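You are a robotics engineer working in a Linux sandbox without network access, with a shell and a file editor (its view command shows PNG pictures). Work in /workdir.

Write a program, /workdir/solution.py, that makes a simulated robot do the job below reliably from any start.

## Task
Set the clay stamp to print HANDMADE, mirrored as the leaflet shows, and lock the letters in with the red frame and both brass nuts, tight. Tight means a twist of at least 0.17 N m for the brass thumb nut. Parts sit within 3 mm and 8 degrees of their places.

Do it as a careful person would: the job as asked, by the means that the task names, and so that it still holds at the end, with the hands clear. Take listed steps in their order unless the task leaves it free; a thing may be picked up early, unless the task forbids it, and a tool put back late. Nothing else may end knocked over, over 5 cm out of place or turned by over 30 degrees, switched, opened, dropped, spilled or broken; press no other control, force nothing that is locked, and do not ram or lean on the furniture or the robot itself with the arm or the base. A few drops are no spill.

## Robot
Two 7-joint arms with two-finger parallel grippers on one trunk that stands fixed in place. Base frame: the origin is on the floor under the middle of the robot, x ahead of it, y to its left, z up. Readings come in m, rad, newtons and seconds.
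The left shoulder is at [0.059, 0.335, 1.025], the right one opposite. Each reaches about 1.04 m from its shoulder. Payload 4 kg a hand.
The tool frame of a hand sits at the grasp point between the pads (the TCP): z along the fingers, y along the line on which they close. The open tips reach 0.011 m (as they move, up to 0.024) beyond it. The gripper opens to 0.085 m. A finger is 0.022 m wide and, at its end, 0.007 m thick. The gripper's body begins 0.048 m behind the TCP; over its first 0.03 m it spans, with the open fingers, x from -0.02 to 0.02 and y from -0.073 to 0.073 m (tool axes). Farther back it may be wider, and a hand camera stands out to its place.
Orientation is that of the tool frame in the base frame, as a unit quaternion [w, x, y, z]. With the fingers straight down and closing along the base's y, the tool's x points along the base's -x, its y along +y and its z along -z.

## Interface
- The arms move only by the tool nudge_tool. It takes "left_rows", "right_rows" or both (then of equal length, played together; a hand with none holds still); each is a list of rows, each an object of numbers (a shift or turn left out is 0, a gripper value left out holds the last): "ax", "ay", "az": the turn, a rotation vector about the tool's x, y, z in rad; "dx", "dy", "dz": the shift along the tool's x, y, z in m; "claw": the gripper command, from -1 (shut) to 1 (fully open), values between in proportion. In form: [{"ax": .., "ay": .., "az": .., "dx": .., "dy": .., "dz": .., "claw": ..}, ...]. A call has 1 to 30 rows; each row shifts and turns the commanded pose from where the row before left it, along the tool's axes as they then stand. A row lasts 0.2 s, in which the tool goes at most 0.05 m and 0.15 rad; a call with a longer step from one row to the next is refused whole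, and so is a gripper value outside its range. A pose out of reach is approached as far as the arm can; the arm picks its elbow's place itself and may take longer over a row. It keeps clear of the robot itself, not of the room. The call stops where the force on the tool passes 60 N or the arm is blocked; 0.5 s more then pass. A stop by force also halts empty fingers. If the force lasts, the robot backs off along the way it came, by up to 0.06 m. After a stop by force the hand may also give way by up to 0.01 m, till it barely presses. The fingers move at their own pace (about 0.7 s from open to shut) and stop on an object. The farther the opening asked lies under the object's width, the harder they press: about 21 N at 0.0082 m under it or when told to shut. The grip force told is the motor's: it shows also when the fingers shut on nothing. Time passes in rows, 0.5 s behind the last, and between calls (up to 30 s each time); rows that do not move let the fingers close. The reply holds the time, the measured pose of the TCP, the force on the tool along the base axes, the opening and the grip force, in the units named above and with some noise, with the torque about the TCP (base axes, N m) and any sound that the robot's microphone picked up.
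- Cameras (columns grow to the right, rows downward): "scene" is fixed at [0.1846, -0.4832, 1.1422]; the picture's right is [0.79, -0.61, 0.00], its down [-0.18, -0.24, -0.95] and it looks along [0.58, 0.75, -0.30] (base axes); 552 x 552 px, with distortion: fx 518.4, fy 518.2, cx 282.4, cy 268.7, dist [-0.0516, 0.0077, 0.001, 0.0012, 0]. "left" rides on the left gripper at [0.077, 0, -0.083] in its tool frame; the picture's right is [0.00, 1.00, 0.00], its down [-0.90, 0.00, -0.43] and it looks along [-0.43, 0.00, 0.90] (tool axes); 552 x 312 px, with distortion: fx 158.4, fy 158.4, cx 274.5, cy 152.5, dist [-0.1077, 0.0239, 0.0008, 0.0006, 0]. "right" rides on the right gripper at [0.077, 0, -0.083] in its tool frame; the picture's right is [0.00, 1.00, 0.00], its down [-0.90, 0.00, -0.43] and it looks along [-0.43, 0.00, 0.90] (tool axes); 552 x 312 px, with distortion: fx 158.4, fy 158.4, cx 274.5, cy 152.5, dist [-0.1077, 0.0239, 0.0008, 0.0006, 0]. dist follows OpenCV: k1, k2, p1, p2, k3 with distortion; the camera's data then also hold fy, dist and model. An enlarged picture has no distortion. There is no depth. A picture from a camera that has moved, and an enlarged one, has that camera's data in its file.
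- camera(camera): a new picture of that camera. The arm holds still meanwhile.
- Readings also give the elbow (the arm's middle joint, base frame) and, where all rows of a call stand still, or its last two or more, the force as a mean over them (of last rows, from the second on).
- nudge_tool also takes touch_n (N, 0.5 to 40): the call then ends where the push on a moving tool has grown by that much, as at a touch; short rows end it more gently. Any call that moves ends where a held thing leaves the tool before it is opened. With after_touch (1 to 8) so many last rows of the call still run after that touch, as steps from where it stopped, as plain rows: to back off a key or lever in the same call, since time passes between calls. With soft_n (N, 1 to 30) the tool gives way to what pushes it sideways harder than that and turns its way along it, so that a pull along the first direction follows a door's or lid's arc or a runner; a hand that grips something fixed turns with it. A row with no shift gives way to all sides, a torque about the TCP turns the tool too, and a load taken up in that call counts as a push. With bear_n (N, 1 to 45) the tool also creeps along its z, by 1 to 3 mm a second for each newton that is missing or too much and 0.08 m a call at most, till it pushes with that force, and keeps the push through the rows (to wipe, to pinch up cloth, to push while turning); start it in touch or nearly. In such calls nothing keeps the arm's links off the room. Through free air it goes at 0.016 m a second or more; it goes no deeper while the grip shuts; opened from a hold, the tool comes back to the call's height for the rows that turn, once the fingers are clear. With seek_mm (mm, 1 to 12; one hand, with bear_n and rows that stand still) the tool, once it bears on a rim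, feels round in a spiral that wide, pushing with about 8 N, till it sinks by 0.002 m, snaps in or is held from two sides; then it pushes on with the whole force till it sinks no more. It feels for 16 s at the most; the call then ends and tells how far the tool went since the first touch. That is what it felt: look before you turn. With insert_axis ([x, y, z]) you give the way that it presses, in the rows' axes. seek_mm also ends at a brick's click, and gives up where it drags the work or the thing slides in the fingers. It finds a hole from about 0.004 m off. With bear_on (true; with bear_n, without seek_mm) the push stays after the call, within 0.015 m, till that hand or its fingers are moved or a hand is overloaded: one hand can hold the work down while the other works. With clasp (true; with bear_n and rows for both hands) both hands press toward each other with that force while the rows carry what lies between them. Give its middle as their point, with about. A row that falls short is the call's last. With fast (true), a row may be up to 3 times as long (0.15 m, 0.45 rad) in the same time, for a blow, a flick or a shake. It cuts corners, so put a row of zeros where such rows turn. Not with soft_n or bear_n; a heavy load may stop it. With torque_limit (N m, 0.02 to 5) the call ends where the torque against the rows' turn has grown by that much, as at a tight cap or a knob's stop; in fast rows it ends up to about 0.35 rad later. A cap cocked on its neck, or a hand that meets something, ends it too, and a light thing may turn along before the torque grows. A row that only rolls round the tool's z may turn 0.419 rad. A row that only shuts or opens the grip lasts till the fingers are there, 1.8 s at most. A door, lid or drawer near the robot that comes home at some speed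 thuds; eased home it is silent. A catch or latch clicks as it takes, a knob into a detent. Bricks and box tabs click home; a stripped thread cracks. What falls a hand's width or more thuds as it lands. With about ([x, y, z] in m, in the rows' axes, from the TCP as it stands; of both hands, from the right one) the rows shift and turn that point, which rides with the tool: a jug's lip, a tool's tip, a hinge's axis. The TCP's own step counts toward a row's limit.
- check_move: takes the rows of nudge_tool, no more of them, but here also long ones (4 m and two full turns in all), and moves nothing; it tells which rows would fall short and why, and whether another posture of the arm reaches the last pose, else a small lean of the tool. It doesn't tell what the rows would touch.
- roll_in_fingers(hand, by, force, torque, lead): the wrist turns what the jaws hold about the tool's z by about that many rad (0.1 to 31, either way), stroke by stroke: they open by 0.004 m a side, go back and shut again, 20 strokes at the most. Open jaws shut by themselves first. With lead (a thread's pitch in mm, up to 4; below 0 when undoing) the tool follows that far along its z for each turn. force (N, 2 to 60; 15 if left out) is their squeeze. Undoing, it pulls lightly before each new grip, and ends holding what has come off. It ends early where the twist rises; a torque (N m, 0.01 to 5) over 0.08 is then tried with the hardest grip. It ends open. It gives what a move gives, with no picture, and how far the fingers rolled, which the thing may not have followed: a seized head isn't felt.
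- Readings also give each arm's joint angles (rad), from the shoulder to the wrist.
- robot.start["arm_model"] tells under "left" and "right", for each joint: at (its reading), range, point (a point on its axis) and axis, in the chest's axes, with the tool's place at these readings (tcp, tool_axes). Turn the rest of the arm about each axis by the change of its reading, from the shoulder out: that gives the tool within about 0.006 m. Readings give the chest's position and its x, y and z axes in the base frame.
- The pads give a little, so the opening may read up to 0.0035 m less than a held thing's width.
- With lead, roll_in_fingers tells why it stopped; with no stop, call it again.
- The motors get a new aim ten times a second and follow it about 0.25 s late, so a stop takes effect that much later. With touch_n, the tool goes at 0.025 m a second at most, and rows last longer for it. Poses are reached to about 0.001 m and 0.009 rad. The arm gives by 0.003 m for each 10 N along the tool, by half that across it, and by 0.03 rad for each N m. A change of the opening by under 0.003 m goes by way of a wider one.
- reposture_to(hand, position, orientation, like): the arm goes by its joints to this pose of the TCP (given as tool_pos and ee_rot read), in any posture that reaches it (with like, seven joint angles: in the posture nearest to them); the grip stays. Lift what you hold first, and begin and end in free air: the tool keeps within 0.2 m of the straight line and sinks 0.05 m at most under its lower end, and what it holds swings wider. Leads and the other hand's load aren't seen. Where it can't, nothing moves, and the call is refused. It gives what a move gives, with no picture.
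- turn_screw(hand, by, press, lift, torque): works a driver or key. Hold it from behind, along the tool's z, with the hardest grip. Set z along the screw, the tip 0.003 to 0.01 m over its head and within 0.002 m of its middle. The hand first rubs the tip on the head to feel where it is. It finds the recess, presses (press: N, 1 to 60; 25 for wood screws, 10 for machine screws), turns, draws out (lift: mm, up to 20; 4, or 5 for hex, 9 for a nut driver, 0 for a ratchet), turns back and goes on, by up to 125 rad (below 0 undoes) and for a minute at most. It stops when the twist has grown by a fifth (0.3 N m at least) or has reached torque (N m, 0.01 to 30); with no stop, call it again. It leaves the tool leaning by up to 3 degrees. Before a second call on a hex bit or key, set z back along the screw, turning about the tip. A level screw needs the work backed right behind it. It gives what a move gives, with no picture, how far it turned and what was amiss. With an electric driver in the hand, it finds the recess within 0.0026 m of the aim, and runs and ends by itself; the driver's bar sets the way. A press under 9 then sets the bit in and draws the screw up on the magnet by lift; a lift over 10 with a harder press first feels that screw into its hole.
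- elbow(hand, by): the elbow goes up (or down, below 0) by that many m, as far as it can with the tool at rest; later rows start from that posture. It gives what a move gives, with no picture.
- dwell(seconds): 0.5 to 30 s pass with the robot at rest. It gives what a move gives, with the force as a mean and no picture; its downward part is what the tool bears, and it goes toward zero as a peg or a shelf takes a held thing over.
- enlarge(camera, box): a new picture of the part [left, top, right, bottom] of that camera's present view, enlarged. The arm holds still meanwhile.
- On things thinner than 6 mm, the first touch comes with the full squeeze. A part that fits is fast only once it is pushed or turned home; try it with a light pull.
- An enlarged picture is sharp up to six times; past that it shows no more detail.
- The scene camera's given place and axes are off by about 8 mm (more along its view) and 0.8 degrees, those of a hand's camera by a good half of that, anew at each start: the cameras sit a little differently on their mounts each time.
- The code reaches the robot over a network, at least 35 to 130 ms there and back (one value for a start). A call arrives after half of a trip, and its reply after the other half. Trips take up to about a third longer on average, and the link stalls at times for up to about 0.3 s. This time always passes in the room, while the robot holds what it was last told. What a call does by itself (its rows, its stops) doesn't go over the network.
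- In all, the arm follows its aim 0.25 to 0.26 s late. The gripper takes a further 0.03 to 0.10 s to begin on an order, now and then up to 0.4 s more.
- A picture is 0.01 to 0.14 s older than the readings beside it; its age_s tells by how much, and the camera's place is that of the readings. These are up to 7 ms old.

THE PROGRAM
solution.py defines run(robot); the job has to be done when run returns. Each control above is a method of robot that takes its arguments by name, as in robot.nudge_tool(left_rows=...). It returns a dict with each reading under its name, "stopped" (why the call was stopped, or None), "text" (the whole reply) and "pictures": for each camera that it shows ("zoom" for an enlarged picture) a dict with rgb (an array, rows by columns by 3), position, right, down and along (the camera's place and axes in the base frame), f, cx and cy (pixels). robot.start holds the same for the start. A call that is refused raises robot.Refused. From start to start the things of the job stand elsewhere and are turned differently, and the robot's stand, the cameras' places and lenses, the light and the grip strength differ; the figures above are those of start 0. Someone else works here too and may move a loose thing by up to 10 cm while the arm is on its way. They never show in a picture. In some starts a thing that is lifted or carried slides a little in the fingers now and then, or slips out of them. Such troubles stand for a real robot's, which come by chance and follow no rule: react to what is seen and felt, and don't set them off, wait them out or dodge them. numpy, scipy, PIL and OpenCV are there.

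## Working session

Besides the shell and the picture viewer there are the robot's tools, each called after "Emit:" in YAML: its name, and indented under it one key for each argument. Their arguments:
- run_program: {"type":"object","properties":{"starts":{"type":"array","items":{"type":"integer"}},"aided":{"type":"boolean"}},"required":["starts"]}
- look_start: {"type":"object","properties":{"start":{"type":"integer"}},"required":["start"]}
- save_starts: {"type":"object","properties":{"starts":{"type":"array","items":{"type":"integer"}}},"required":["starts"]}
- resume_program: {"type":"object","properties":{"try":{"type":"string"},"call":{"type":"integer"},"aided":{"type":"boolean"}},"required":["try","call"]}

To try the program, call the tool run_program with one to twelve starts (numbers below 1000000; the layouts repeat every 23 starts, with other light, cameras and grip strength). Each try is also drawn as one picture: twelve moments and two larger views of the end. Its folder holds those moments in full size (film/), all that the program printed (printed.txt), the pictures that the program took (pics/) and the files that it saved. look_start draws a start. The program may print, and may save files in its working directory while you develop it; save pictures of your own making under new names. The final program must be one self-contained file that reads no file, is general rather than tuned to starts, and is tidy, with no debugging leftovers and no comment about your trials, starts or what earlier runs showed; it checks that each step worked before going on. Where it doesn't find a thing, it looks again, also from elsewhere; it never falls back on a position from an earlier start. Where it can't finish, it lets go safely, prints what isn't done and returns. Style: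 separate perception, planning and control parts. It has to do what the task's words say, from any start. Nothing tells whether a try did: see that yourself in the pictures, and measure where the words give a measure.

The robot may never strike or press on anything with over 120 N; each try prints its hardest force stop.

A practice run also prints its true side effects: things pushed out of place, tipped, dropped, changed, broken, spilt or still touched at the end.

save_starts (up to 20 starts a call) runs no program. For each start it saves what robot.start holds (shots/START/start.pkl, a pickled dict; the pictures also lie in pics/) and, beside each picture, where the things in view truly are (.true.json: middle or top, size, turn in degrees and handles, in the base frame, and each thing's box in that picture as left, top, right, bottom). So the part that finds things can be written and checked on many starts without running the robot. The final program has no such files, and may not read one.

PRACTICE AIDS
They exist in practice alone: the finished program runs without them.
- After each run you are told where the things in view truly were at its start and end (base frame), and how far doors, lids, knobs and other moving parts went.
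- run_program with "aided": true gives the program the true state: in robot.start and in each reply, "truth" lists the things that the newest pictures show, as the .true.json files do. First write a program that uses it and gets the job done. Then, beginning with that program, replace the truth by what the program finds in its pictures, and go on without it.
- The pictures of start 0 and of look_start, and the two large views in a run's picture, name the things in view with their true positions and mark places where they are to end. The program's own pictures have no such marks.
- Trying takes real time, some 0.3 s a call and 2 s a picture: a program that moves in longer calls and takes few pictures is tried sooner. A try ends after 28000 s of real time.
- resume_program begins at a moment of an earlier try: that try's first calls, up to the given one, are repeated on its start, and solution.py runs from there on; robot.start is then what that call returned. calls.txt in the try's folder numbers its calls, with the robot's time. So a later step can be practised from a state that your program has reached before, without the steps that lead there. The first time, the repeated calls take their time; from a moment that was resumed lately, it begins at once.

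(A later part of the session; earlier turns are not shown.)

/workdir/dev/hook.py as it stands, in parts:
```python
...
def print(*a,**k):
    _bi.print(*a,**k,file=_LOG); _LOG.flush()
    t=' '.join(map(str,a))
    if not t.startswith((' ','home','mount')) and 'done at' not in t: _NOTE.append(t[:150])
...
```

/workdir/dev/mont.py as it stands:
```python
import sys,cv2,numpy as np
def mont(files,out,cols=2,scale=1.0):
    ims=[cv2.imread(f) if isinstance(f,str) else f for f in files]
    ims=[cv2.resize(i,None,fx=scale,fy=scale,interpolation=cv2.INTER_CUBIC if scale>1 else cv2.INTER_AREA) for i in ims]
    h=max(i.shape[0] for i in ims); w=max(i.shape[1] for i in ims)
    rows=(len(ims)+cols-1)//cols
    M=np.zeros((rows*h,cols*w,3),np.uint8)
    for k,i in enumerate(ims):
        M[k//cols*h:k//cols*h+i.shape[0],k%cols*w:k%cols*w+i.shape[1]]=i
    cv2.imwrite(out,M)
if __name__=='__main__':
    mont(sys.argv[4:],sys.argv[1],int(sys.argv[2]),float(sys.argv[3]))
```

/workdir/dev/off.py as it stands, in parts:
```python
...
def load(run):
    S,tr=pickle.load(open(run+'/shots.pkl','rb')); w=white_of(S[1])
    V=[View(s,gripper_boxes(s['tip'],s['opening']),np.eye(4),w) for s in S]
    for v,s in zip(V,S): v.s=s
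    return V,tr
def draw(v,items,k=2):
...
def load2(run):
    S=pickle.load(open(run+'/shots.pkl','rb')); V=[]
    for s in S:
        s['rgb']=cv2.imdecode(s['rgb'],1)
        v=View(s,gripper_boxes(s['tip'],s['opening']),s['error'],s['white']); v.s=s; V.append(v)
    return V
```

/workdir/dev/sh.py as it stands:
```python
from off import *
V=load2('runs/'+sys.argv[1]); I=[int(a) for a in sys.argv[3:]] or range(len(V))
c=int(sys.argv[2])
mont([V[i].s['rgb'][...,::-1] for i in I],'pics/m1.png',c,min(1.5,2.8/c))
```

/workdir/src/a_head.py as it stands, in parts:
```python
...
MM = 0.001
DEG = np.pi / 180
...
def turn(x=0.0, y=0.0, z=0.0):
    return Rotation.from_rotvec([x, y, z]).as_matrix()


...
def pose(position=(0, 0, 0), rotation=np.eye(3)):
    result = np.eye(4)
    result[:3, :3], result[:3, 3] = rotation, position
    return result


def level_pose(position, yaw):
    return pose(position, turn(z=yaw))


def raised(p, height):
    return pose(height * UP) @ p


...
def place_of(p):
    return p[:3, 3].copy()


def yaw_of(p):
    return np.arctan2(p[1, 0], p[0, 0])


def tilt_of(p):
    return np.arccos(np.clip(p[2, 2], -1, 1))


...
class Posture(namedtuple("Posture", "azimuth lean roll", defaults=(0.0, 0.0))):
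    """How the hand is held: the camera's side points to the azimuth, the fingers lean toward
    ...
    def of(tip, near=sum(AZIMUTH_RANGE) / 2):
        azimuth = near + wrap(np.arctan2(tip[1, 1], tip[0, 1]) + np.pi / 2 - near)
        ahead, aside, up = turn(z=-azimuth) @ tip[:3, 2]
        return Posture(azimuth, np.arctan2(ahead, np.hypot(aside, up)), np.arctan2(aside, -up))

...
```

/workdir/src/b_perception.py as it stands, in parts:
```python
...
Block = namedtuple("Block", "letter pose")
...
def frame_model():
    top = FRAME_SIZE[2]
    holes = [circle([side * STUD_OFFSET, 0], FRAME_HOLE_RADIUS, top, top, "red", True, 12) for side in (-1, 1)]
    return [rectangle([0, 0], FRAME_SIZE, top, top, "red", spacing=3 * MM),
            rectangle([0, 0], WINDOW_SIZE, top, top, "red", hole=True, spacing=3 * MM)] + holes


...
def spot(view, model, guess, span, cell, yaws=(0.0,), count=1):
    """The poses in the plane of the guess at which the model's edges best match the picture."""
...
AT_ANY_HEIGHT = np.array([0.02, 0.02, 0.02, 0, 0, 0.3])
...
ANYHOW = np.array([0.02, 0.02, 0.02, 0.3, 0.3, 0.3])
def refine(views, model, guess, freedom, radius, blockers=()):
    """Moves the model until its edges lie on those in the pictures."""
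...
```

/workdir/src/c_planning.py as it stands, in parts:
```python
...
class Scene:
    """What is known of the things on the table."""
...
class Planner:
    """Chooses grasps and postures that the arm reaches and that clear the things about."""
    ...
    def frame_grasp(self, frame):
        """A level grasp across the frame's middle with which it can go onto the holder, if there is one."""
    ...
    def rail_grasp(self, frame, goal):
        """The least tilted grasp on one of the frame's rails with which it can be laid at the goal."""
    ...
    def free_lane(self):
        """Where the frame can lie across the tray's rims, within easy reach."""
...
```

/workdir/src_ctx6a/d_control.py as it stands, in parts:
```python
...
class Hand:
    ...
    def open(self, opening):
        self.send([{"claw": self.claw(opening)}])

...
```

Emit:
run_program:
  starts: [1,21,22,2,4,6,7,8]
  aided: true

```text
start 1: the program ran to its end; ended at 1540 s after 1034 calls; force stops 0; side effects: none; picture: runs/030_start1/film.png
truly, at the start (base frame, m): type holder middle [0.733, 0.132, 0.755], turned -92.0 degrees; letter h block middle [0.556, 0.05, 0.76], turned -86.0 degrees; letter a block middle [0.555, 0.1, 0.76], turned -93.0 degrees; letter n block middle [0.615, 0.151, 0.76], turned -87.0 degrees; letter d block middle [0.557, -0.05, 0.76], turned 95.0 degrees; letter m block middle [0.616, 0.001, 0.76], turned -91.0 degrees; letter a block middle [0.617, -0.049, 0.76], turned -84.0 degrees; letter d block middle [0.615, 0.101, 0.76], turned 88.0 degrees; letter e block middle [0.556, 0.0, 0.76], turned -92.0 degrees; clamp frame middle [0.868, 0.088, 0.756], turned -94.0 degrees; brass thumb nut middle [0.649, 0.255, 0.746], turned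 -114.0 degrees; brass thumb nut middle [0.747, -0.063, 0.746], turned -74.0 degrees; letter t block middle [0.555, 0.15, 0.76], turned -94.0 degrees; brush carton middle [0.64, -0.218, 0.749], turned -2.0 degrees; letter k block middle [0.616, 0.051, 0.76], turned -85.0 degrees; type tray middle [0.586, 0.05, 0.745], turned -89.0 degrees
truly, at the end (base frame, m): type holder middle [0.731, 0.132, 0.755], turned -91.0 degrees; letter h block middle [0.73, 0.066, 0.763], turned -91.0 degrees; letter a block middle [0.732, 0.161, 0.763], turned -91.0 degrees; letter n block middle [0.731, 0.104, 0.763], turned -91.0 degrees; letter d block middle [0.731, 0.123, 0.763], turned -91.0 degrees; letter m block middle [0.732, 0.142, 0.763], turned -92.0 degrees; letter a block middle [0.731, 0.085, 0.763], turned -91.0 degrees; letter d block middle [0.733, 0.179, 0.763], turned -91.0 degrees; letter e block middle [0.733, 0.199, 0.763], turned -91.0 degrees; clamp frame middle [0.732, 0.133, 0.756], turned -91.0 degrees; brass thumb nut middle [0.729, 0.02, 0.764], turned 30.0 degrees; brass thumb nut middle [0.734, 0.244, 0.764], turned -21.0 degrees; letter k block middle [0.6, 0.058, 0.76], turned 62.0 degrees; type tray middle [0.585, 0.05, 0.745], turned -89.0 degrees; letter t block middle [0.554, 0.15, 0.76], turned -94.0 degrees; frame rest middle [0.868, 0.088, 0.747], turned -94.0 degrees
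truly, parts that move: brown mailer left inner wall turns from 90 (shut) to 0 (open) degrees: 0 at the start, 0 to 0 on the way, 0 at the end; brown mailer left wall top turns from 90 (shut) to 0 (open) degrees: 0 at the start, 0 to 0 on the way, 0 at the end
letter 4 (D): (test drop) | frame: (test drop) | left nut: (test drop) | right nut: the fingers did not close on the part | right nut: (test drop) | right nut: (test drop) | The stamp is set and locked. elbow 0.4558

start 21: the program ran to its end; ended at 1437 s after 942 calls; force stops 0; side effects: none; picture: runs/030_start21/film.png
truly, at the start (base frame, m): type holder middle [0.729, 0.128, 0.755], turned -86.0 degrees; letter h block middle [0.561, 0.178, 0.76], turned -86.0 degrees; letter a block middle [0.56, 0.228, 0.76], turned -93.0 degrees; letter n block middle [0.618, 0.279, 0.76], turned -87.0 degrees; letter d block middle [0.563, 0.078, 0.76], turned 95.0 degrees; letter m block middle [0.622, 0.129, 0.76], turned -91.0 degrees; letter a block middle [0.623, 0.079, 0.76], turned -84.0 degrees; letter d block middle [0.62, 0.229, 0.76], turned 88.0 degrees; letter e block middle [0.562, 0.128, 0.76], turned -92.0 degrees; clamp frame middle [0.848, 0.033, 0.756], turned -85.0 degrees; brass thumb nut middle [0.857, 0.265, 0.746], turned -93.0 degrees; brass thumb nut middle [0.655, -0.093, 0.746], turned -102.0 degrees; brush carton middle [0.64, -0.218, 0.749], turned -2.0 degrees; letter t block middle [0.558, 0.278, 0.76], turned -94.0 degrees; letter k block middle [0.621, 0.179, 0.76], turned -85.0 degrees; type tray middle [0.591, 0.179, 0.745], turned -89.0 degrees
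truly, at the end (base frame, m): type holder middle [0.729, 0.128, 0.755], turned -86.0 degrees; letter h block middle [0.734, 0.062, 0.763], turned -86.0 degrees; letter a block middle [0.728, 0.156, 0.763], turned -86.0 degrees; letter n block middle [0.732, 0.099, 0.763], turned -86.0 degrees; letter d block middle [0.73, 0.119, 0.763], turned -86.0 degrees; letter m block middle [0.729, 0.138, 0.763], turned -86.0 degrees; letter a block middle [0.733, 0.081, 0.763], turned -86.0 degrees; letter d block middle [0.726, 0.176, 0.763], turned -86.0 degrees; letter e block middle [0.725, 0.194, 0.763], turned -86.0 degrees; clamp frame middle [0.73, 0.128, 0.756], turned -86.0 degrees; brass thumb nut middle [0.722, 0.24, 0.764], turned 37.0 degrees; brass thumb nut middle [0.737, 0.016, 0.764], turned -95.0 degrees; letter k block middle [0.621, 0.179, 0.76], turned -85.0 degrees; type tray middle [0.591, 0.178, 0.745], turned -89.0 degrees; frame rest middle [0.848, 0.033, 0.747], turned -85.0 degrees; letter t block middle [0.559, 0.278, 0.76], turned -94.0 degrees
truly, parts that move: brown mailer left inner wall turns from 90 (shut) to 0 (open) degrees: 0 at the start, 0 to 0 on the way, 0 at the end
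frame: (test drop) | left nut: (test drop) | right nut: (test drop) | right nut: (test drop) | The stamp is set and locked. elbow 0.5296

start 22: the program ran to its end; ended at 1583 s after 1025 calls; force stops 0; side effects: none; picture: runs/030_start22/film.png
truly, at the start (base frame, m): type holder middle [0.739, 0.098, 0.755], turned -88.0 degrees; letter h block middle [0.57, 0.094, 0.76], turned -81.0 degrees; letter a block middle [0.565, 0.144, 0.76], turned -88.0 degrees; letter n block middle [0.619, 0.2, 0.76], turned -82.0 degrees; letter d block middle [0.581, -0.005, 0.76], turned 100.0 degrees; letter m block middle [0.635, 0.051, 0.76], turned -86.0 degrees; letter a block middle [0.64, 0.001, 0.76], turned -79.0 degrees; letter d block middle [0.624, 0.15, 0.76], turned 93.0 degrees; letter e block middle [0.575, 0.044, 0.76], turned -87.0 degrees; clamp frame middle [0.86, 0.106, 0.756], turned -75.0 degrees; brass thumb nut middle [0.756, 0.282, 0.746], turned -72.0 degrees; brass thumb nut middle [0.733, -0.076, 0.746], turned -109.0 degrees; letter t block middle [0.56, 0.193, 0.76], turned -89.0 degrees; brush carton middle [0.64, -0.218, 0.749], turned -2.0 degrees; letter k block middle [0.63, 0.1, 0.76], turned -80.0 degrees; type tray middle [0.6, 0.097, 0.745], turned -84.0 degrees
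truly, at the end (base frame, m): type holder middle [0.739, 0.098, 0.755], turned -88.0 degrees; letter h block middle [0.742, 0.031, 0.763], turned -88.0 degrees; letter a block middle [0.739, 0.126, 0.763], turned -88.0 degrees; letter n block middle [0.741, 0.069, 0.763], turned -88.0 degrees; letter d block middle [0.74, 0.088, 0.763], turned -88.0 degrees; letter m block middle [0.739, 0.107, 0.763], turned -88.0 degrees; letter a block middle [0.741, 0.05, 0.763], turned -88.0 degrees; letter d block middle [0.738, 0.145, 0.763], turned -88.0 degrees; letter e block middle [0.738, 0.164, 0.763], turned -88.0 degrees; clamp frame middle [0.739, 0.097, 0.756], turned -88.0 degrees; brass thumb nut middle [0.736, 0.21, 0.764], turned -117.0 degrees; brass thumb nut middle [0.743, -0.014, 0.764], turned 26.0 degrees; letter k block middle [0.63, 0.1, 0.76], turned -80.0 degrees; type tray middle [0.6, 0.097, 0.745], turned -84.0 degrees; letter t block middle [0.56, 0.194, 0.76], turned -89.0 degrees; frame rest middle [0.86, 0.106, 0.747], turned -75.0 degrees
frame: (test drop) | left nut: (test drop) | right nut: (test drop) | right nut: (test drop) | The stamp is set and locked. elbow 0.4788

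start 2: the program ran to its end; ended at 606 s after 452 calls; force stops 0; side effects: none; picture: runs/030_start2/film.png
truly, at the start (base frame, m): type holder middle [0.724, 0.092, 0.755], turned -89.0 degrees; letter h block middle [0.576, 0.132, 0.76], turned -87.0 degrees; letter a block middle [0.576, 0.182, 0.76], turned -94.0 degrees; letter n block middle [0.637, 0.232, 0.76], turned -88.0 degrees; letter d block middle [0.576, 0.032, 0.76], turned 94.0 degrees; letter m block middle [0.636, 0.082, 0.76], turned -92.0 degrees; letter a block middle [0.636, 0.032, 0.76], turned -85.0 degrees; letter d block middle [0.636, 0.182, 0.76], turned 87.0 degrees; letter e block middle [0.576, 0.082, 0.76], turned -93.0 degrees; clamp frame middle [0.819, 0.046, 0.756], turned -84.0 degrees; brass thumb nut middle [0.813, 0.222, 0.746], turned -94.0 degrees; brass thumb nut middle [0.742, -0.114, 0.746], turned -90.0 degrees; letter t block middle [0.577, 0.232, 0.76], turned -95.0 degrees; letter k block middle [0.636, 0.132, 0.76], turned -86.0 degrees; type tray middle [0.606, 0.132, 0.745], turned -90.0 degrees; brush carton middle [0.64, -0.218, 0.749], turned -2.0 degrees
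truly, at the end (base frame, m): type holder middle [0.724, 0.092, 0.755], turned -89.0 degrees; letter h block middle [0.725, 0.026, 0.763], turned -89.0 degrees; letter a block middle [0.724, 0.121, 0.763], turned -90.0 degrees; letter n block middle [0.724, 0.064, 0.763], turned -89.0 degrees; letter d block middle [0.724, 0.083, 0.763], turned -89.0 degrees; letter m block middle [0.723, 0.101, 0.763], turned -89.0 degrees; letter a block middle [0.724, 0.045, 0.763], turned -89.0 degrees; letter d block middle [0.724, 0.139, 0.763], turned -90.0 degrees; letter e block middle [0.723, 0.158, 0.763], turned -90.0 degrees; clamp frame middle [0.774, 0.039, 0.75], turned -87.0 degrees; brass thumb nut middle [0.813, 0.222, 0.746], turned -94.0 degrees; brass thumb nut middle [0.742, -0.114, 0.746], turned -90.0 degrees; frame rest middle [0.821, 0.046, 0.747], turned -85.0 degrees; letter k block middle [0.636, 0.132, 0.76], turned -86.0 degrees; type tray middle [0.606, 0.132, 0.745], turned -90.0 degrees; trinket dish middle [0.765, -0.215, 0.75], turned -90.0 degrees
letter 6 (A): (test drop) | frame: (test drop) | frame: there is no way to grip the frame | frame: there is no way to grip the frame | frame: there is no way to grip the frame | frame: there is no way to grip the frame | Not done: frame, left nut, right nut elbow 0.4841

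start 4: the program ran to its end; ended at 712 s after 511 calls; force stops 0; side effects: none; picture: runs/030_start4/film.png
truly, at the start (base frame, m): type holder middle [0.738, 0.079, 0.755], turned -86.0 degrees; letter h block middle [0.572, 0.151, 0.76], turned -86.0 degrees; letter a block middle [0.572, 0.201, 0.76], turned -93.0 degrees; letter n block middle [0.631, 0.252, 0.76], turned -87.0 degrees; letter d block middle [0.573, 0.051, 0.76], turned 95.0 degrees; letter m block middle [0.633, 0.102, 0.76], turned -91.0 degrees; letter a block middle [0.633, 0.052, 0.76], turned -84.0 degrees; letter d block middle [0.632, 0.202, 0.76], turned 88.0 degrees; letter e block middle [0.573, 0.101, 0.76], turned -92.0 degrees; clamp frame middle [0.848, 0.042, 0.756], turned -106.0 degrees; brass thumb nut middle [0.733, 0.299, 0.746], turned -95.0 degrees; brass thumb nut middle [0.721, -0.109, 0.746], turned -64.0 degrees; letter t block middle [0.571, 0.251, 0.76], turned -94.0 degrees; letter k block middle [0.632, 0.152, 0.76], turned -85.0 degrees; type tray middle [0.602, 0.152, 0.745], turned -89.0 degrees; brush carton middle [0.64, -0.218, 0.749], turned -2.0 degrees
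truly, at the end (base frame, m): type holder middle [0.738, 0.079, 0.755], turned -86.0 degrees; letter h block middle [0.611, 0.19, 0.757], turned 43.0 degrees; letter a block middle [0.572, 0.201, 0.76], turned -94.0 degrees; letter n block middle [0.631, 0.252, 0.76], turned -88.0 degrees; letter d block middle [0.573, 0.051, 0.76], turned 94.0 degrees; letter m block middle [0.633, 0.102, 0.76], turned -92.0 degrees; letter a block middle [0.633, 0.052, 0.76], turned -85.0 degrees; letter d block middle [0.634, 0.202, 0.76], turned 86.0 degrees; letter e block middle [0.57, 0.127, 0.757], turned -22.0 degrees; clamp frame middle [0.848, 0.042, 0.756], turned -106.0 degrees; brass thumb nut middle [0.733, 0.299, 0.746], turned -95.0 degrees; brass thumb nut middle [0.721, -0.109, 0.746], turned -64.0 degrees; letter k block middle [0.632, 0.152, 0.76], turned -86.0 degrees; letter t block middle [0.571, 0.251, 0.76], turned -95.0 degrees; type tray middle [0.602, 0.152, 0.745], turned -90.0 degrees; frame rest middle [0.848, 0.042, 0.747], turned -106.0 degrees
letter 1 (H): (test drop) | letter 1 (H): the fingers met something on the way down | letter 1 (H): the fingers met something on the way down | letter 1 (H): the fingers met something on the way down | letter 1 (H): the fingers met something on the way down | Not done: letter 1 (H), letter 2 (A), letter 3 (N), letter 4 (D), letter 5 (M), letter 6 (A), letter 7 (D), letter 8 (E), frame, left nut, right nut elbow 0.5026

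start 6: the program ran to its end; ended at 1687 s after 1176 calls; force stops 0; side effects: none; picture: runs/030_start6/film.png
truly, at the start (base frame, m): type holder middle [0.749, 0.135, 0.755], turned -90.0 degrees; letter h block middle [0.582, 0.104, 0.76], turned -94.0 degrees; letter a block middle [0.588, 0.154, 0.76], turned -101.0 degrees; letter n block middle [0.653, 0.197, 0.76], turned -95.0 degrees; letter d block middle [0.57, 0.005, 0.76], turned 87.0 degrees; letter m block middle [0.635, 0.048, 0.76], turned -99.0 degrees; letter a block middle [0.629, -0.002, 0.76], turned -92.0 degrees; letter d block middle [0.647, 0.147, 0.76], turned 80.0 degrees; letter e block middle [0.576, 0.055, 0.76], turned -100.0 degrees; clamp frame middle [0.836, 0.028, 0.756], turned -98.0 degrees; brass thumb nut middle [0.735, 0.303, 0.746], turned -65.0 degrees; brass thumb nut middle [0.65, -0.108, 0.746], turned -93.0 degrees; brush carton middle [0.64, -0.218, 0.749], turned -2.0 degrees; brown mailer left inner wall middle [0.647, -0.314, 0.741], turned to 0.0 degrees (shut 90.0, open 0.0); letter t block middle [0.594, 0.204, 0.76], turned -102.0 degrees; brown mailer left front ear middle [0.566, -0.377, 0.741], turned to -0.0 degrees (shut 90.0, open 0.0)
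truly, at the end (base frame, m): type holder middle [0.748, 0.136, 0.755], turned -90.0 degrees; letter h block middle [0.747, 0.069, 0.763], turned -90.0 degrees; letter a block middle [0.747, 0.164, 0.763], turned -90.0 degrees; letter n block middle [0.747, 0.108, 0.763], turned -90.0 degrees; letter d block middle [0.748, 0.127, 0.763], turned -90.0 degrees; letter m block middle [0.747, 0.146, 0.763], turned -90.0 degrees; letter a block middle [0.747, 0.089, 0.763], turned -90.0 degrees; letter d block middle [0.748, 0.183, 0.763], turned -90.0 degrees; letter e block middle [0.747, 0.203, 0.763], turned -90.0 degrees; clamp frame middle [0.747, 0.136, 0.756], turned -90.0 degrees; brass thumb nut middle [0.748, 0.248, 0.764], turned -93.0 degrees; brass thumb nut middle [0.748, 0.024, 0.764], turned -96.0 degrees; letter k block middle [0.641, 0.097, 0.76], turned -93.0 degrees; type tray middle [0.611, 0.101, 0.745], turned -97.0 degrees; letter t block middle [0.593, 0.204, 0.76], turned -102.0 degrees; frame rest middle [0.836, 0.028, 0.747], turned -98.0 degrees
truly, parts that move: brown mailer left inner wall turns from 90 (shut) to 0 (open) degrees: 0 at the start, 0 to 0 on the way, 0 at the end; brown mailer left front ear turns from 90 (shut) to 0 (open) degrees: -0 at the start, -0 to -0 on the way, -0 at the end
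letter 3 (N): (test drop) | right nut: (test drop) | right nut: (test drop) | right nut: the part has slipped out | right nut: (test drop) | The stamp is set and locked. elbow 0.4896

start 7: the program ran to its end; ended at 1119 s after 750 calls; force stops 0; side effects: none; picture: runs/030_start7/film.png
truly, at the start (base frame, m): type holder middle [0.737, 0.103, 0.755], turned -94.0 degrees; letter h block middle [0.571, 0.105, 0.76], turned -89.0 degrees; letter a block middle [0.573, 0.155, 0.76], turned -96.0 degrees; letter n block middle [0.635, 0.203, 0.76], turned -90.0 degrees; letter d block middle [0.568, 0.005, 0.76], turned 92.0 degrees; letter m block middle [0.63, 0.053, 0.76], turned -94.0 degrees; letter a block middle [0.628, 0.003, 0.76], turned -87.0 degrees; letter d block middle [0.633, 0.153, 0.76], turned 85.0 degrees; letter e block middle [0.57, 0.055, 0.76], turned -95.0 degrees; clamp frame middle [0.866, 0.155, 0.756], turned -88.0 degrees; brass thumb nut middle [0.626, 0.31, 0.746], turned -63.0 degrees; brass thumb nut middle [0.687, -0.075, 0.746], turned -69.0 degrees; letter t block middle [0.575, 0.205, 0.76], turned -97.0 degrees; letter k block middle [0.631, 0.103, 0.76], turned -88.0 degrees; type tray middle [0.601, 0.104, 0.745], turned -92.0 degrees; brush carton middle [0.64, -0.218, 0.749], turned -2.0 degrees
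truly, at the end (base frame, m): type holder middle [0.733, 0.106, 0.755], turned -93.0 degrees; letter h block middle [0.73, 0.04, 0.763], turned -93.0 degrees; letter a block middle [0.735, 0.135, 0.763], turned -93.0 degrees; letter n block middle [0.731, 0.078, 0.763], turned -93.0 degrees; letter d block middle [0.733, 0.097, 0.763], turned -92.0 degrees; letter m block middle [0.734, 0.116, 0.763], turned -93.0 degrees; letter a block middle [0.731, 0.059, 0.763], turned -93.0 degrees; letter d block middle [0.736, 0.154, 0.763], turned -93.0 degrees; letter e block middle [0.737, 0.173, 0.763], turned -93.0 degrees; clamp frame middle [0.734, 0.106, 0.756], turned -93.0 degrees; brass thumb nut middle [0.74, 0.218, 0.764], turned -69.0 degrees; brass thumb nut middle [0.727, -0.005, 0.764], turned -85.0 degrees; letter k block middle [0.631, 0.103, 0.76], turned -88.0 degrees; type tray middle [0.601, 0.104, 0.745], turned -92.0 degrees; letter t block middle [0.575, 0.205, 0.76], turned -97.0 degrees; brush carton middle [0.64, -0.218, 0.749], turned -2.0 degrees
frame: (test drop) | left nut: (test drop) | left nut: (test drop) | The stamp is set and locked. elbow 0.5174

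start 8: the program ran to its end; ended at 1499 s after 1002 calls; force stops 0; side effects: none; picture: runs/030_start8/film.png
truly, at the start (base frame, m): type holder middle [0.753, 0.129, 0.755], turned -84.0 degrees; letter h block middle [0.581, 0.125, 0.76], turned -85.0 degrees; letter a block middle [0.579, 0.175, 0.76], turned -92.0 degrees; letter n block middle [0.638, 0.227, 0.76], turned -86.0 degrees; letter d block middle [0.584, 0.025, 0.76], turned 96.0 degrees; letter m block middle [0.642, 0.077, 0.76], turned -90.0 degrees; letter a block middle [0.644, 0.027, 0.76], turned -83.0 degrees; letter d block middle [0.639, 0.177, 0.76], turned 89.0 degrees; letter e block middle [0.582, 0.075, 0.76], turned -91.0 degrees; clamp frame middle [0.837, 0.201, 0.756], turned -91.0 degrees; brass thumb nut middle [0.673, 0.304, 0.746], turned -99.0 degrees; brass thumb nut middle [0.737, -0.082, 0.746], turned -103.0 degrees; letter t block middle [0.578, 0.225, 0.76], turned -93.0 degrees; letter k block middle [0.641, 0.127, 0.76], turned -84.0 degrees; type tray middle [0.611, 0.126, 0.745], turned -88.0 degrees; brush carton middle [0.64, -0.218, 0.749], turned -2.0 degrees
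truly, at the end (base frame, m): type holder middle [0.752, 0.129, 0.755], turned -85.0 degrees; letter h block middle [0.758, 0.064, 0.763], turned -85.0 degrees; letter a block middle [0.75, 0.158, 0.763], turned -85.0 degrees; letter n block middle [0.755, 0.101, 0.763], turned -85.0 degrees; letter d block middle [0.753, 0.12, 0.763], turned -84.0 degrees; letter m block middle [0.752, 0.139, 0.763], turned -85.0 degrees; letter a block middle [0.757, 0.082, 0.763], turned -85.0 degrees; letter d block middle [0.748, 0.177, 0.763], turned -85.0 degrees; letter e block middle [0.746, 0.196, 0.763], turned -85.0 degrees; clamp frame middle [0.753, 0.13, 0.756], turned -85.0 degrees; brass thumb nut middle [0.742, 0.241, 0.764], turned -103.0 degrees; brass thumb nut middle [0.762, 0.018, 0.764], turned -122.0 degrees; letter k block middle [0.642, 0.133, 0.76], turned -86.0 degrees; type tray middle [0.611, 0.126, 0.745], turned -88.0 degrees; letter t block middle [0.578, 0.225, 0.76], turned -93.0 degrees; frame rest middle [0.837, 0.201, 0.747], turned -91.0 degrees
truly, parts that move: brown mailer left inner wall turns from 90 (shut) to 0 (open) degrees: 0 at the start, 0 to 0 on the way, 0 at the end; brown mailer left wall top turns from 90 (shut) to 0 (open) degrees: 0 at the start, 0 to 0 on the way, 0 at the end
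letter 1 (H): (test drop) | frame: (test drop) | left nut: (test drop) | left nut: (test drop) | left nut: (test drop) | The stamp is set and locked. elbow 0.499
```

```bash
cd /workdir && cp -r src src_ctx6b && grep -v '^   \[\|slide\|^home\|tuck' runs/030_start2/log.txt | cut -c1-130 | sed -n '/DROP frame/,$p' | head -12; grep -v 'slide\|^home\|tuck\|wide_view\|look_along' runs/030_start4/log.txt | cut -c1-130 | sed -n '/DROP/,$p' | grep -v '^   \[' | head -30; grep -n 'inspect_frame' runs/030_start2/log.txt | tail -2; grep 'views_round' runs/030_start4/log.txt | head -9 | tr '\n' ' '; grep -h 'TRUTH\|tip_up' runs/030_start{1,21,22,6,7,8}/log.txt | cut -c1-100
```

```text
  DROP frame [0.766 0.049 0.806]
frame: (test drop)
  frame [0.7416 0.0721 0.7426] [  8.79  -6.62 -86.41] 9.99 0.32 202
  frame [0.7745 0.0375 0.7401] [-10.82  11.12 -86.05] 14.09 0.83 535
frame: there is no way to grip the frame
  frame [0.741  0.0799 0.7418] [  7.49  -2.84 -86.29] 7.27 0.32 208
  frame [0.7746 0.0376 0.7399] [-10.47  10.76 -86.1 ] 13.63 0.83 538
frame: there is no way to grip the frame
  frame [0.7417 0.073  0.7402] [  6.94  -3.02 -86.36] 6.87 0.32 209
  frame [0.7745 0.036  0.7398] [-11.57  11.6  -86.03] 14.88 0.83 536
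frame: there is no way to grip the frame
  frame [0.7414 0.0699 0.744 ] [  7.96  -2.83 -86.29] 7.67 0.33 209
  DROP block [0.744 0.036 0.805]
letter 1 (H): (test drop)
  holder [-0.4 -0. ] 1.0 63
  sits [0.76 4.14] 0.1 0.61
  fallen [0.70244963 0.01807417 0.75480972] [0.71428375 0.02300521 0.74695741] 89 0.75 232
  TRUTH letter h block [0.7, 0.017, 0.748] 91 | fit [0.697 0.015 0.747] 89
  tip_up [24.  5. -0.] 0.03 [93.  6. -0.] [0.56949001 0.14717585 0.75250972] 90
  fallen [0.57036162 0.13333874 0.75480972] [0.56966664 0.14792701 0.75212542] 89 0.87 261
  TRUTH letter h block [0.57, 0.133, 0.753] 91 | fit [0.571 0.129 0.753] 89
  tip_up [-87. -35.   0.] 0.03 [96. 54.  0.] [0.55957116 0.16273645 0.74450972] 0
  fallen [0.56295108 0.14285844 0.75480972] [0.56351942 0.14020607 0.77499244] 179 0.92 275
  TRUTH letter e block [0.564, 0.14, 0.76] 180 | fit [0.564 0.14  0.756] 179
letter 1 (H): the fingers met something on the way down
  holder [-0.2  0.3] 1.0 63
  sits [0.99 3.82] 1.1 0.53
  fallen [0.56266529 0.14065411 0.75480972] [0.56377293 0.13750258 0.77487758] 179 0.94 280
  TRUTH letter e block [0.564, 0.138, 0.76] 180 | fit [0.564 0.138 0.756] 179
letter 1 (H): the fingers met something on the way down
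  holder [-0.3  0.2] 1.0 63
  sits [0.67 3.91] 0.9 0.62
  fallen [0.56436699 0.13514136 0.75480972] [0.56596811 0.13261076 0.7746372 ] 179 0.91 270
  TRUTH letter e block [0.566, 0.133, 0.76] 180 | fit [0.566 0.133 0.756] 179
  fallen [0.58179831 0.09550073 0.75480972] [0.5652271  0.08247603 0.75283029] 90 0.83 247
  TRUTH letter h block [0.578, 0.092, 0.753] 91 | fit [0.581 0.094 0.753] 90
  tip_up [ 36. -35.  -0.] 0.03 [-115.   55.    0.] [0.56012713 0.10512999 0.74457791] 0
  fallen [0.56634906 0.13327408 0.75480972] [0.56685671 0.13140718 0.77503027] 180 0.86 257
  TRUTH letter e block [0.567, 0.132, 0.76] 180 | fit [0.567 0.132 0.756] 180
  fallen [0.56849632 0.13268784 0.75480972] [0.56912778 0.1309479  0.77517467] 179 0.9 269
  TRUTH letter e block [0.569, 0.131, 0.76] 180 | fit [0.569 0.131 0.756] 179
  tip_up [28. 15. -0.] 0.026000000000000002 [68. 14. -0.] [0.57059629 0.12826225 0.77500972] 180
197:   [87 inspect_frame 599.8]
198:   [88 inspect_frame 601.4]
   [25 views_round 146.2]    [26 views_round 149.9]    [27 views_round 153.7]    [32 views_round 198.4]    [33 views_round 200.1]    [34 views_round 201.9]    [39 views_round 255.4]    [40 views_round 257.1]    [41 views_round 258.8]   TRUTH letter d block [0.641, -0.043, 0.757] 101 | fit [ 0.641 -0.039  0.756] 102
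  tip_up [-170.   15.   12.] 0.0355 [-36.  15.  -0.] [ 0.60928924 -0.03742415  0.75829345] 90
  TRUTH letter k block [0.614, 0.069, 0.753] 91 | fit [0.614 0.073 0.753] 87
  tip_up [ 95. -15.  -0.] 0.03 [-118.   55.   -0.] [0.59927606 0.05547951 0.74657045] 17
  TRUTH letter d block [0.599, -0.052, 0.757] 101 | fit [ 0.598 -0.055  0.756] 102
  tip_up [-126.  -35.   -0.] 0.026000000000000002 [-100.   55.   -0.] [ 0.60943782 -0.04895733  0.74
  TRUTH brass thumb nu [0.673, 0.044, 0.746] 180 | fit [0.673 0.044 0.743] 174
  tip_up [-17.  15.  -0.] 0.035 [59. 12.  0.] [0.61806932 0.00484484 0.75629345] 180
  TRUTH brass thumb nu [0.617, 0.004, 0.751] 180 | fit [0.618 0.003 0.748] 178
  tip_up [53. 55. -0.] 0.035 [ 58. -33.   0.] [ 0.60126966 -0.0001922   0.75649345] 90
  TRUTH brass thumb nu [0.598, -0.005, 0.758] 90 | fit [ 0.598 -0.006  0.757] 93
  tip_up [57. 55.  0.] 0.035 [-121.  -35.    0.] [0.60725656 0.00438674 0.74464554] 3
  TRUTH brass thumb nu [0.724, 0.032, 0.767] 27 | fit [0.724 0.032 0.768] 27
  tip_up [-58.  25.  -0.] 0.035 [-144.   -1.   -0.] [0.62870538 0.01614155 0.74429345] 0
  TRUTH brass thumb nu [0.681, -0.065, 0.746] 180 | fit [ 0.681 -0.065  0.744] 176
  tip_up [42. 55. -0.] 0.035 [-115.  -34.    0.] [0.61078854 0.0685486  0.75676427] 90
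  TRUTH brass thumb nu [0.614, 0.074, 0.758] 90 | fit [0.615 0.076 0.758] 88
  tip_up [ 66. -35.  -0.] 0.035 [-116.   53.   -0.] [0.61443111 0.06430112 0.74456427] 0
  TRUTH brass thumb nu [0.653, 0.074, 0.758] 90 | fit [0.651 0.075 0.757] 90
  tip_up [-27.   5.  21.] 0.035 [66.  5. -0.] [0.63889565 0.08334461 0.75676427] 90
  TRUTH brass thumb nu [0.636, 0.077, 0.757] 90 | fit [0.635 0.075 0.756] 89
  tip_up [-115.  -35.    0.] 0.035 [67. 54.  0.] [0.6353599  0.08754313 0.74456427] 0
  TRUTH brass thumb nu [0.69, -0.003, 0.753] 133 | fit [ 0.688 -0.004  0.752] 134
  tip_up [26. 35. 19.] 0.035 [ 37. -12.  -0.] [0.65671483 0.02613444 0.75655663] 90
  TRUTH brass thumb nu [0.653, 0.022, 0.757] 90 | fit [0.651 0.021 0.756] 90
  tip_up [-144.  -35.    0.] 0.035 [62. 55.  0.] [0.65030616 0.02126918 0.7444057 ] 0
  TRUTH brass thumb nu [0.692, -0.005, 0.752] 145 | fit [ 0.691 -0.005  0.75 ] 151
  tip_up [ 2.  5. -0.] 0.035 [37. 34.  0.] [0.64996093 0.0215361  0.75635663] 180
  TRUTH brass thumb nu [0.65, 0.022, 0.751] 180 | fit [0.65  0.022 0.749] 177
  tip_up [58. 55. -0.] 0.035 [-119.  -33.    0.] [0.62494501 0.01237002 0.75655663] 90
  TRUTH brass thumb nu [0.626, 0.018, 0.758] 90 | fit [0.627 0.02  0.757] 90
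  tip_up [-119.   55.   -0.] 0.035 [-120.  -35.    0.] [0.61940633 0.00681079 0.74439347] 0
  TRUTH brass thumb nu [0.69, 0.031, 0.746] 180 | fit [0.69  0.031 0.744] 175
  tip_up [-24.  15.  -0.] 0.035 [-119.   14.   -0.] [0.63337569 0.01735423 0.75646725] 180
  TRUTH brass thumb nu [0.633, 0.018, 0.751] 180 | fit [0.633 0.018 0.748] 175
  tip_up [-115.  -35.    0.] 0.035 [-119.   51.    0.] [0.63724632 0.02435553 0.75666725] 90
  TRUTH brass thumb nu [0.631, 0.022, 0.757] 90 | fit [0.629 0.021 0.756] 90
  tip_up [-124.  -35.    0.] 0.035 [-118.   55.    0.] [0.63478642 0.02883244 0.74453385] 0
  TRUTH brass thumb nu [0.69, 0.032, 0.746] 180 | fit [0.689 0.032 0.743] 174
  tip_up [-8. 15. -0.] 0.035 [63. 14. -0.] [0.63613237 0.04041121 0.75646725] 180
  TRUTH brass thumb nu [0.687, 0.023, 0.746] 180 | fit [0.687 0.022 0.743] 174
  tip_up [-10.  15.  -0.] 0.035 [63. 14.  0.] [0.63609481 0.04033867 0.75646725] 180
  TRUTH brass thumb nu [0.637, 0.041, 0.751] 180 | fit [0.637 0.041 0.749] 177
  tip_up [62. 55. -0.] 0.035 [ 63. -33.   0.] [0.63973184 0.04746412 0.75666725] 90
  TRUTH brass thumb nu [0.636, 0.039, 0.757] 90 | fit [0.634 0.038 0.757] 92
  tip_up [62. 55. -0.] 0.035 [-117.  -35.    0.] [0.63593905 0.0400335  0.74479702] 2
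  TRUTH brass thumb nu [0.697, 0.031, 0.746] 180 | fit [0.697 0.031 0.744] 174
  tip_up [-28.  15.  -0.] 0.035 [-119.   11.    0.] [0.63313874 0.01755947 0.75646725] 180
  TRUTH brass thumb nu [0.634, 0.018, 0.751] 180 | fit [0.633 0.018 0.749] 177
  tip_up [50. 55. -0.] 0.035 [-119.  -33.   -0.] [0.62926881 0.01055778 0.75666725] 90
  TRUTH brass thumb nu [0.632, 0.015, 0.757] 90 | fit [0.633 0.017 0.757] 90
  tip_up [ 60. -35.   0.] 0.035 [-120.   55.   -0.] [0.63175751 0.00614271 0.74446725] 0
  TRUTH brass thumb nu [0.694, 0.209, 0.746] 180 | fit [0.694 0.209 0.743] 176
  tip_up [10. 15.  0.] 0.035 [79. 12.  0.] [0.64004943 0.21916499 0.75666897] 180
  TRUTH brass thumb nu [0.638, 0.219, 0.751] 180 | fit [0.638 0.219 0.749] 177
  tip_up [93. 55. -0.] 0.035 [ 49. -35.  -0.] [0.61478877 0.17827034 0.75722698] 92
  TRUTH brass thumb nu [0.611, 0.176, 0.757] 90 | fit [0.61  0.174 0.756] 89
  tip_up [-132.  -35.   -0.] 0.035 [73. 54. -0.] [0.5882527  0.17167432 0.74466897] 0
  TRUTH brass thumb nu [0.691, 0.244, 0.751] 150 | fit [0.69  0.244 0.749] 156
  tip_up [ 5. 35.  0.] 0.035 [ 49. -31.   0.] [0.61452746 0.17870333 0.75686897] 90
  TRUTH brass thumb nu [0.61, 0.174, 0.757] 90 | fit [0.609 0.173 0.756] 91
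  tip_up [-131.  -35.    0.] 0.035 [50. 55. -0.] [0.60877021 0.18404837 0.74486078] 1
```

```bash
cd /workdir && python3 dev/sh.py 030_start2 2 87 88; grep -h -A3 'DROP frame' runs/030_start{1,21,22,7,8}/log.txt | grep -c DROP; for s in 1 21 22 7 8; do grep -v '^   \[\|slide\|^home\|tuck' runs/030_start$s/log.txt | sed -n '/letter 8 (E): done/,/frame: done/p' | grep 'frame\|rail\|grasp\|felt' | cut -c1-90; done
```

```text
5
  frame [0.8686 0.0882 0.753 ] [ -0.06  -0.08 -93.79] 0.09 0.97 625
  rail [-93.8  -0.   21. ] [0.54171363 0.01020484 0.75059345]
  frame [0.5416 0.0078 0.7505] [0.05 0.41 0.84] 0.42 0.99 538
  grasp [0.8 0.  0. ]
  DROP frame [0.69  0.103 0.806]
frame: (test drop)
  frame [0.7214 0.057  0.8239] [  92.65   12.09 -107.2 ] 76.87 0.2 82
  frame [0.6626 0.0839 0.7516] [  0.63  -0.95 -58.54] 1.09 0.99 513
  grasp [-58.5   0.    0. ]
  felt 1.6
  frame [0.734  0.1323 0.7526] [ -0.12   0.09 -91.69] 0.13 0.88 560
frame: done at 711 s
  frame [0.8476 0.0323 0.7532] [  0.01   0.14 -84.49] 0.12 0.99 630
  rail [-84.5  -0.   22.5] [0.54669003 0.13672207 0.75086427]
  frame [0.5486 0.1366 0.751 ] [-0.35  0.18  1.11] 0.39 1.0 566
  grasp [1.1 0.  0. ]
  DROP frame [0.608 0.132 0.805]
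frame: (test drop)
  frame [0.7397 0.1185 0.7266] [ -4.2   -1.16 -86.1 ] 3.96 0.05 35
  frame [0.5803 0.1349 0.7519] [  0.15  -0.74 -14.11] 0.76 1.0 566
  grasp [-14.1   0.    0. ]
  felt 0.7
  frame [0.7295 0.127  0.7526] [  0.16   0.11 -85.85] 0.18 0.87 558
frame: done at 542 s
  frame [0.8602 0.1057 0.7535] [  0.09   0.12 -74.56] 0.14 0.97 568
  rail [-74.6   0.   21. ] [0.55912806 0.05265234 0.75065663]
  frame [0.5584 0.0517 0.7511] [0.21 0.36 5.98] 0.42 1.0 527
  grasp [6.  2.5 0. ]
  DROP frame [0.614 0.065 0.806]
frame: (test drop)
  frame [0.7105 0.0851 0.6845] [ 32.84 -48.25 -76.2 ] 53.72 0.04 22
  frame [0.6018 0.0663 0.7519] [ -0.02  -0.48 -22.81] 0.48 0.99 540
  rail [-22.8   0.    0. ] [0.55912806 0.05265234 0.75065663]
  frame [0.5579 0.0515 0.7511] [0.38 0.45 5.84] 0.6 1.0 525
  grasp [5.8 2.5 0. ]
  felt 0.3
  frame [0.7393 0.0976 0.7528] [ -0.04   0.21 -87.77] 0.19 0.8 520
frame: done at 594 s
  frame [0.8656 0.1558 0.7534] [  0.14  -0.27 -88.22] 0.28 0.98 641
  rail [-88.2   0.   16.5] [0.55537994 0.06558718 0.75087403]
  frame [0.5549 0.0661 0.7512] [ 0.56  0.16 -1.74] 0.59 1.0 577
  grasp [-1.7  0.   0. ]
  DROP frame [0.597 0.076 0.807]
frame: (test drop)
  frame [0.7363 0.1031 0.7529] [ -0.    -0.   -93.76] 0.0 0.0 0
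  frame [0.5736 0.0734 0.751 ] [  0.16  -0.03 -11.3 ] 0.17 1.0 578
  grasp [-11.3   0.    0. ]
  felt 0.1
  frame [0.7373 0.1031 0.7528] [ -0.03  -0.18 -93.85] 0.16 0.8 517
frame: done at 503 s
  frame [0.8373 0.2013 0.7528] [  0.09   0.06 -90.98] 0.09 0.98 642
  rail [-91.    0.   10.5] [0.56695604 0.08506501 0.75096897]
  DROP frame [0.569 0.071 0.807]
frame: (test drop)
  frame [0.7654 0.1141 0.737 ] [  0.     0.   -84.16] 0.0 0.01 7
  frame [0.5773 0.0684 0.7507] [ 0.49  0.33 -6.32] 0.59 1.0 598
  grasp [-6.3  5.   0. ]
  felt 6.7
  frame [0.7536 0.1299 0.7521] [  0.24   0.17 -84.2 ] 0.26 0.8 522
frame: done at 613 s
```

View /workdir/pics/m1.png

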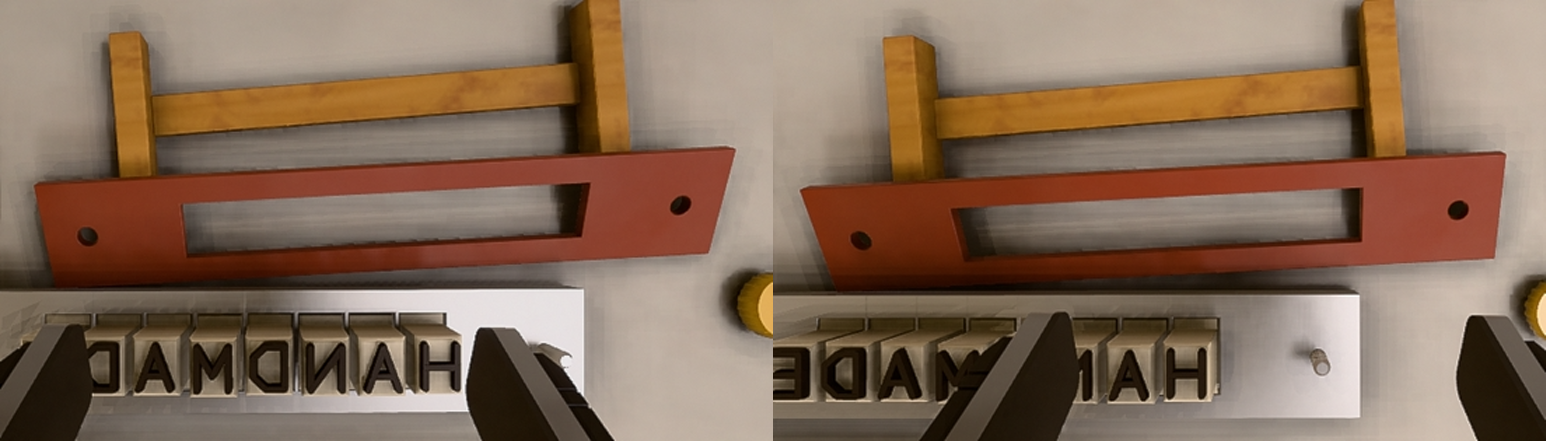

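```bash
cd /workdir && cat > dev/t28.py <<'EOF'
from off import *
exec(open('/workdir/src/c_planning.py').read())
V=load2('runs/030_start2'); views=V[87:89]
print([t for t in views[0].s['truth'] if 'frame' in t['name']])
d=pickle.loads(pickle.load(open('runs/030_start2/states.pkl','rb'))[-1][2])[0]
sc=Scene(); sc.__dict__.update(d); sc.blocks=[Block(*b) for b in sc.blocks]
pl=Planner(sc,np.array([.059,.335,1.025]))
g=level_pose(place_of(sc.frame),yaw_of(sc.frame))
best=None
for tilt in (0,20,-20,40,-40):
  for h in (0,8,16):
    r=raised(g,h*MM)@pose(rotation=turn(x=tilt*DEG))
    (_,r),=spot(views[0],frame_model(),r,20*MM,MM,np.arange(-5,5.1)*DEG)
    for fr,ra in ((AT_ANY_HEIGHT,4*MM),(ANYHOW,4*MM),(ANYHOW,2*MM)): f=refine(views,frame_model(),r,fr,ra); r=f.pose
    print(tilt,h,place_of(r)*1e3,round(tilt_of(r)/DEG,1),round(f.agreement,2),f.count)
    if best is None or f.count>best.count: best=f
sc.frame=best.pose
print(pl.frame_grasp(best.pose)[0]); gr=pl.rail_grasp(best.pose,pl.free_lane())[0]; print(gr and np.degrees(Posture.of(gr.tip)))
mont([draw(v,[(frame_model(),best.pose)],1) for v in views],'pics/m1.png',2,1.4)
EOF
python3 dev/t28.py
```

```text
[{'name': 'clamp frame', 'centre': [0.774, 0.039, 0.75], 'size': [0.256, 0.042, 0.005], 'yaw': -87.0, 'tilt': 21, 'foot_top_z': [0.74, 0.761]}, {'name': 'frame rest', 'centre': [0.821, 0.046, 0.747], 'size': [0.192, 0.06, 0.014], 'yaw': -85.0, 'tilt': 0, 'foot_top_z': [0.74, 0.754]}]
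0 0 [774.26  40.42 740.47] 14.7 0.84 540
0 8 [774.49  36.63 739.96] 14.3 0.83 534
0 16 [774.43  37.67 739.93] 14.2 0.83 538
20 0 [775.11  39.55 747.43] 21.3 0.99 638
20 8 [775.11  39.55 747.43] 21.3 0.99 638
20 16 [775.11  39.55 747.43] 21.3 0.99 638
-20 0 [774.29  39.6  741.08] 15.4 0.83 536
-20 8 [774.29  39.6  741.07] 15.4 0.83 536
-20 16 [774.32  39.   740.97] 15.2 0.83 534
40 0 [775.11  39.55 747.43] 21.3 0.99 638
40 8 [775.11  39.55 747.43] 21.3 0.99 638
40 16 [775.11  39.55 747.43] 21.3 0.99 638
-40 0 [774.29  39.32 742.1 ] 16.4 0.84 540
-40 8 [774.29  39.27 742.06] 16.4 0.84 541
-40 16 [774.29  39.24 742.14] 16.5 0.84 539
None
[-86.8   -0.71  16.81]
```

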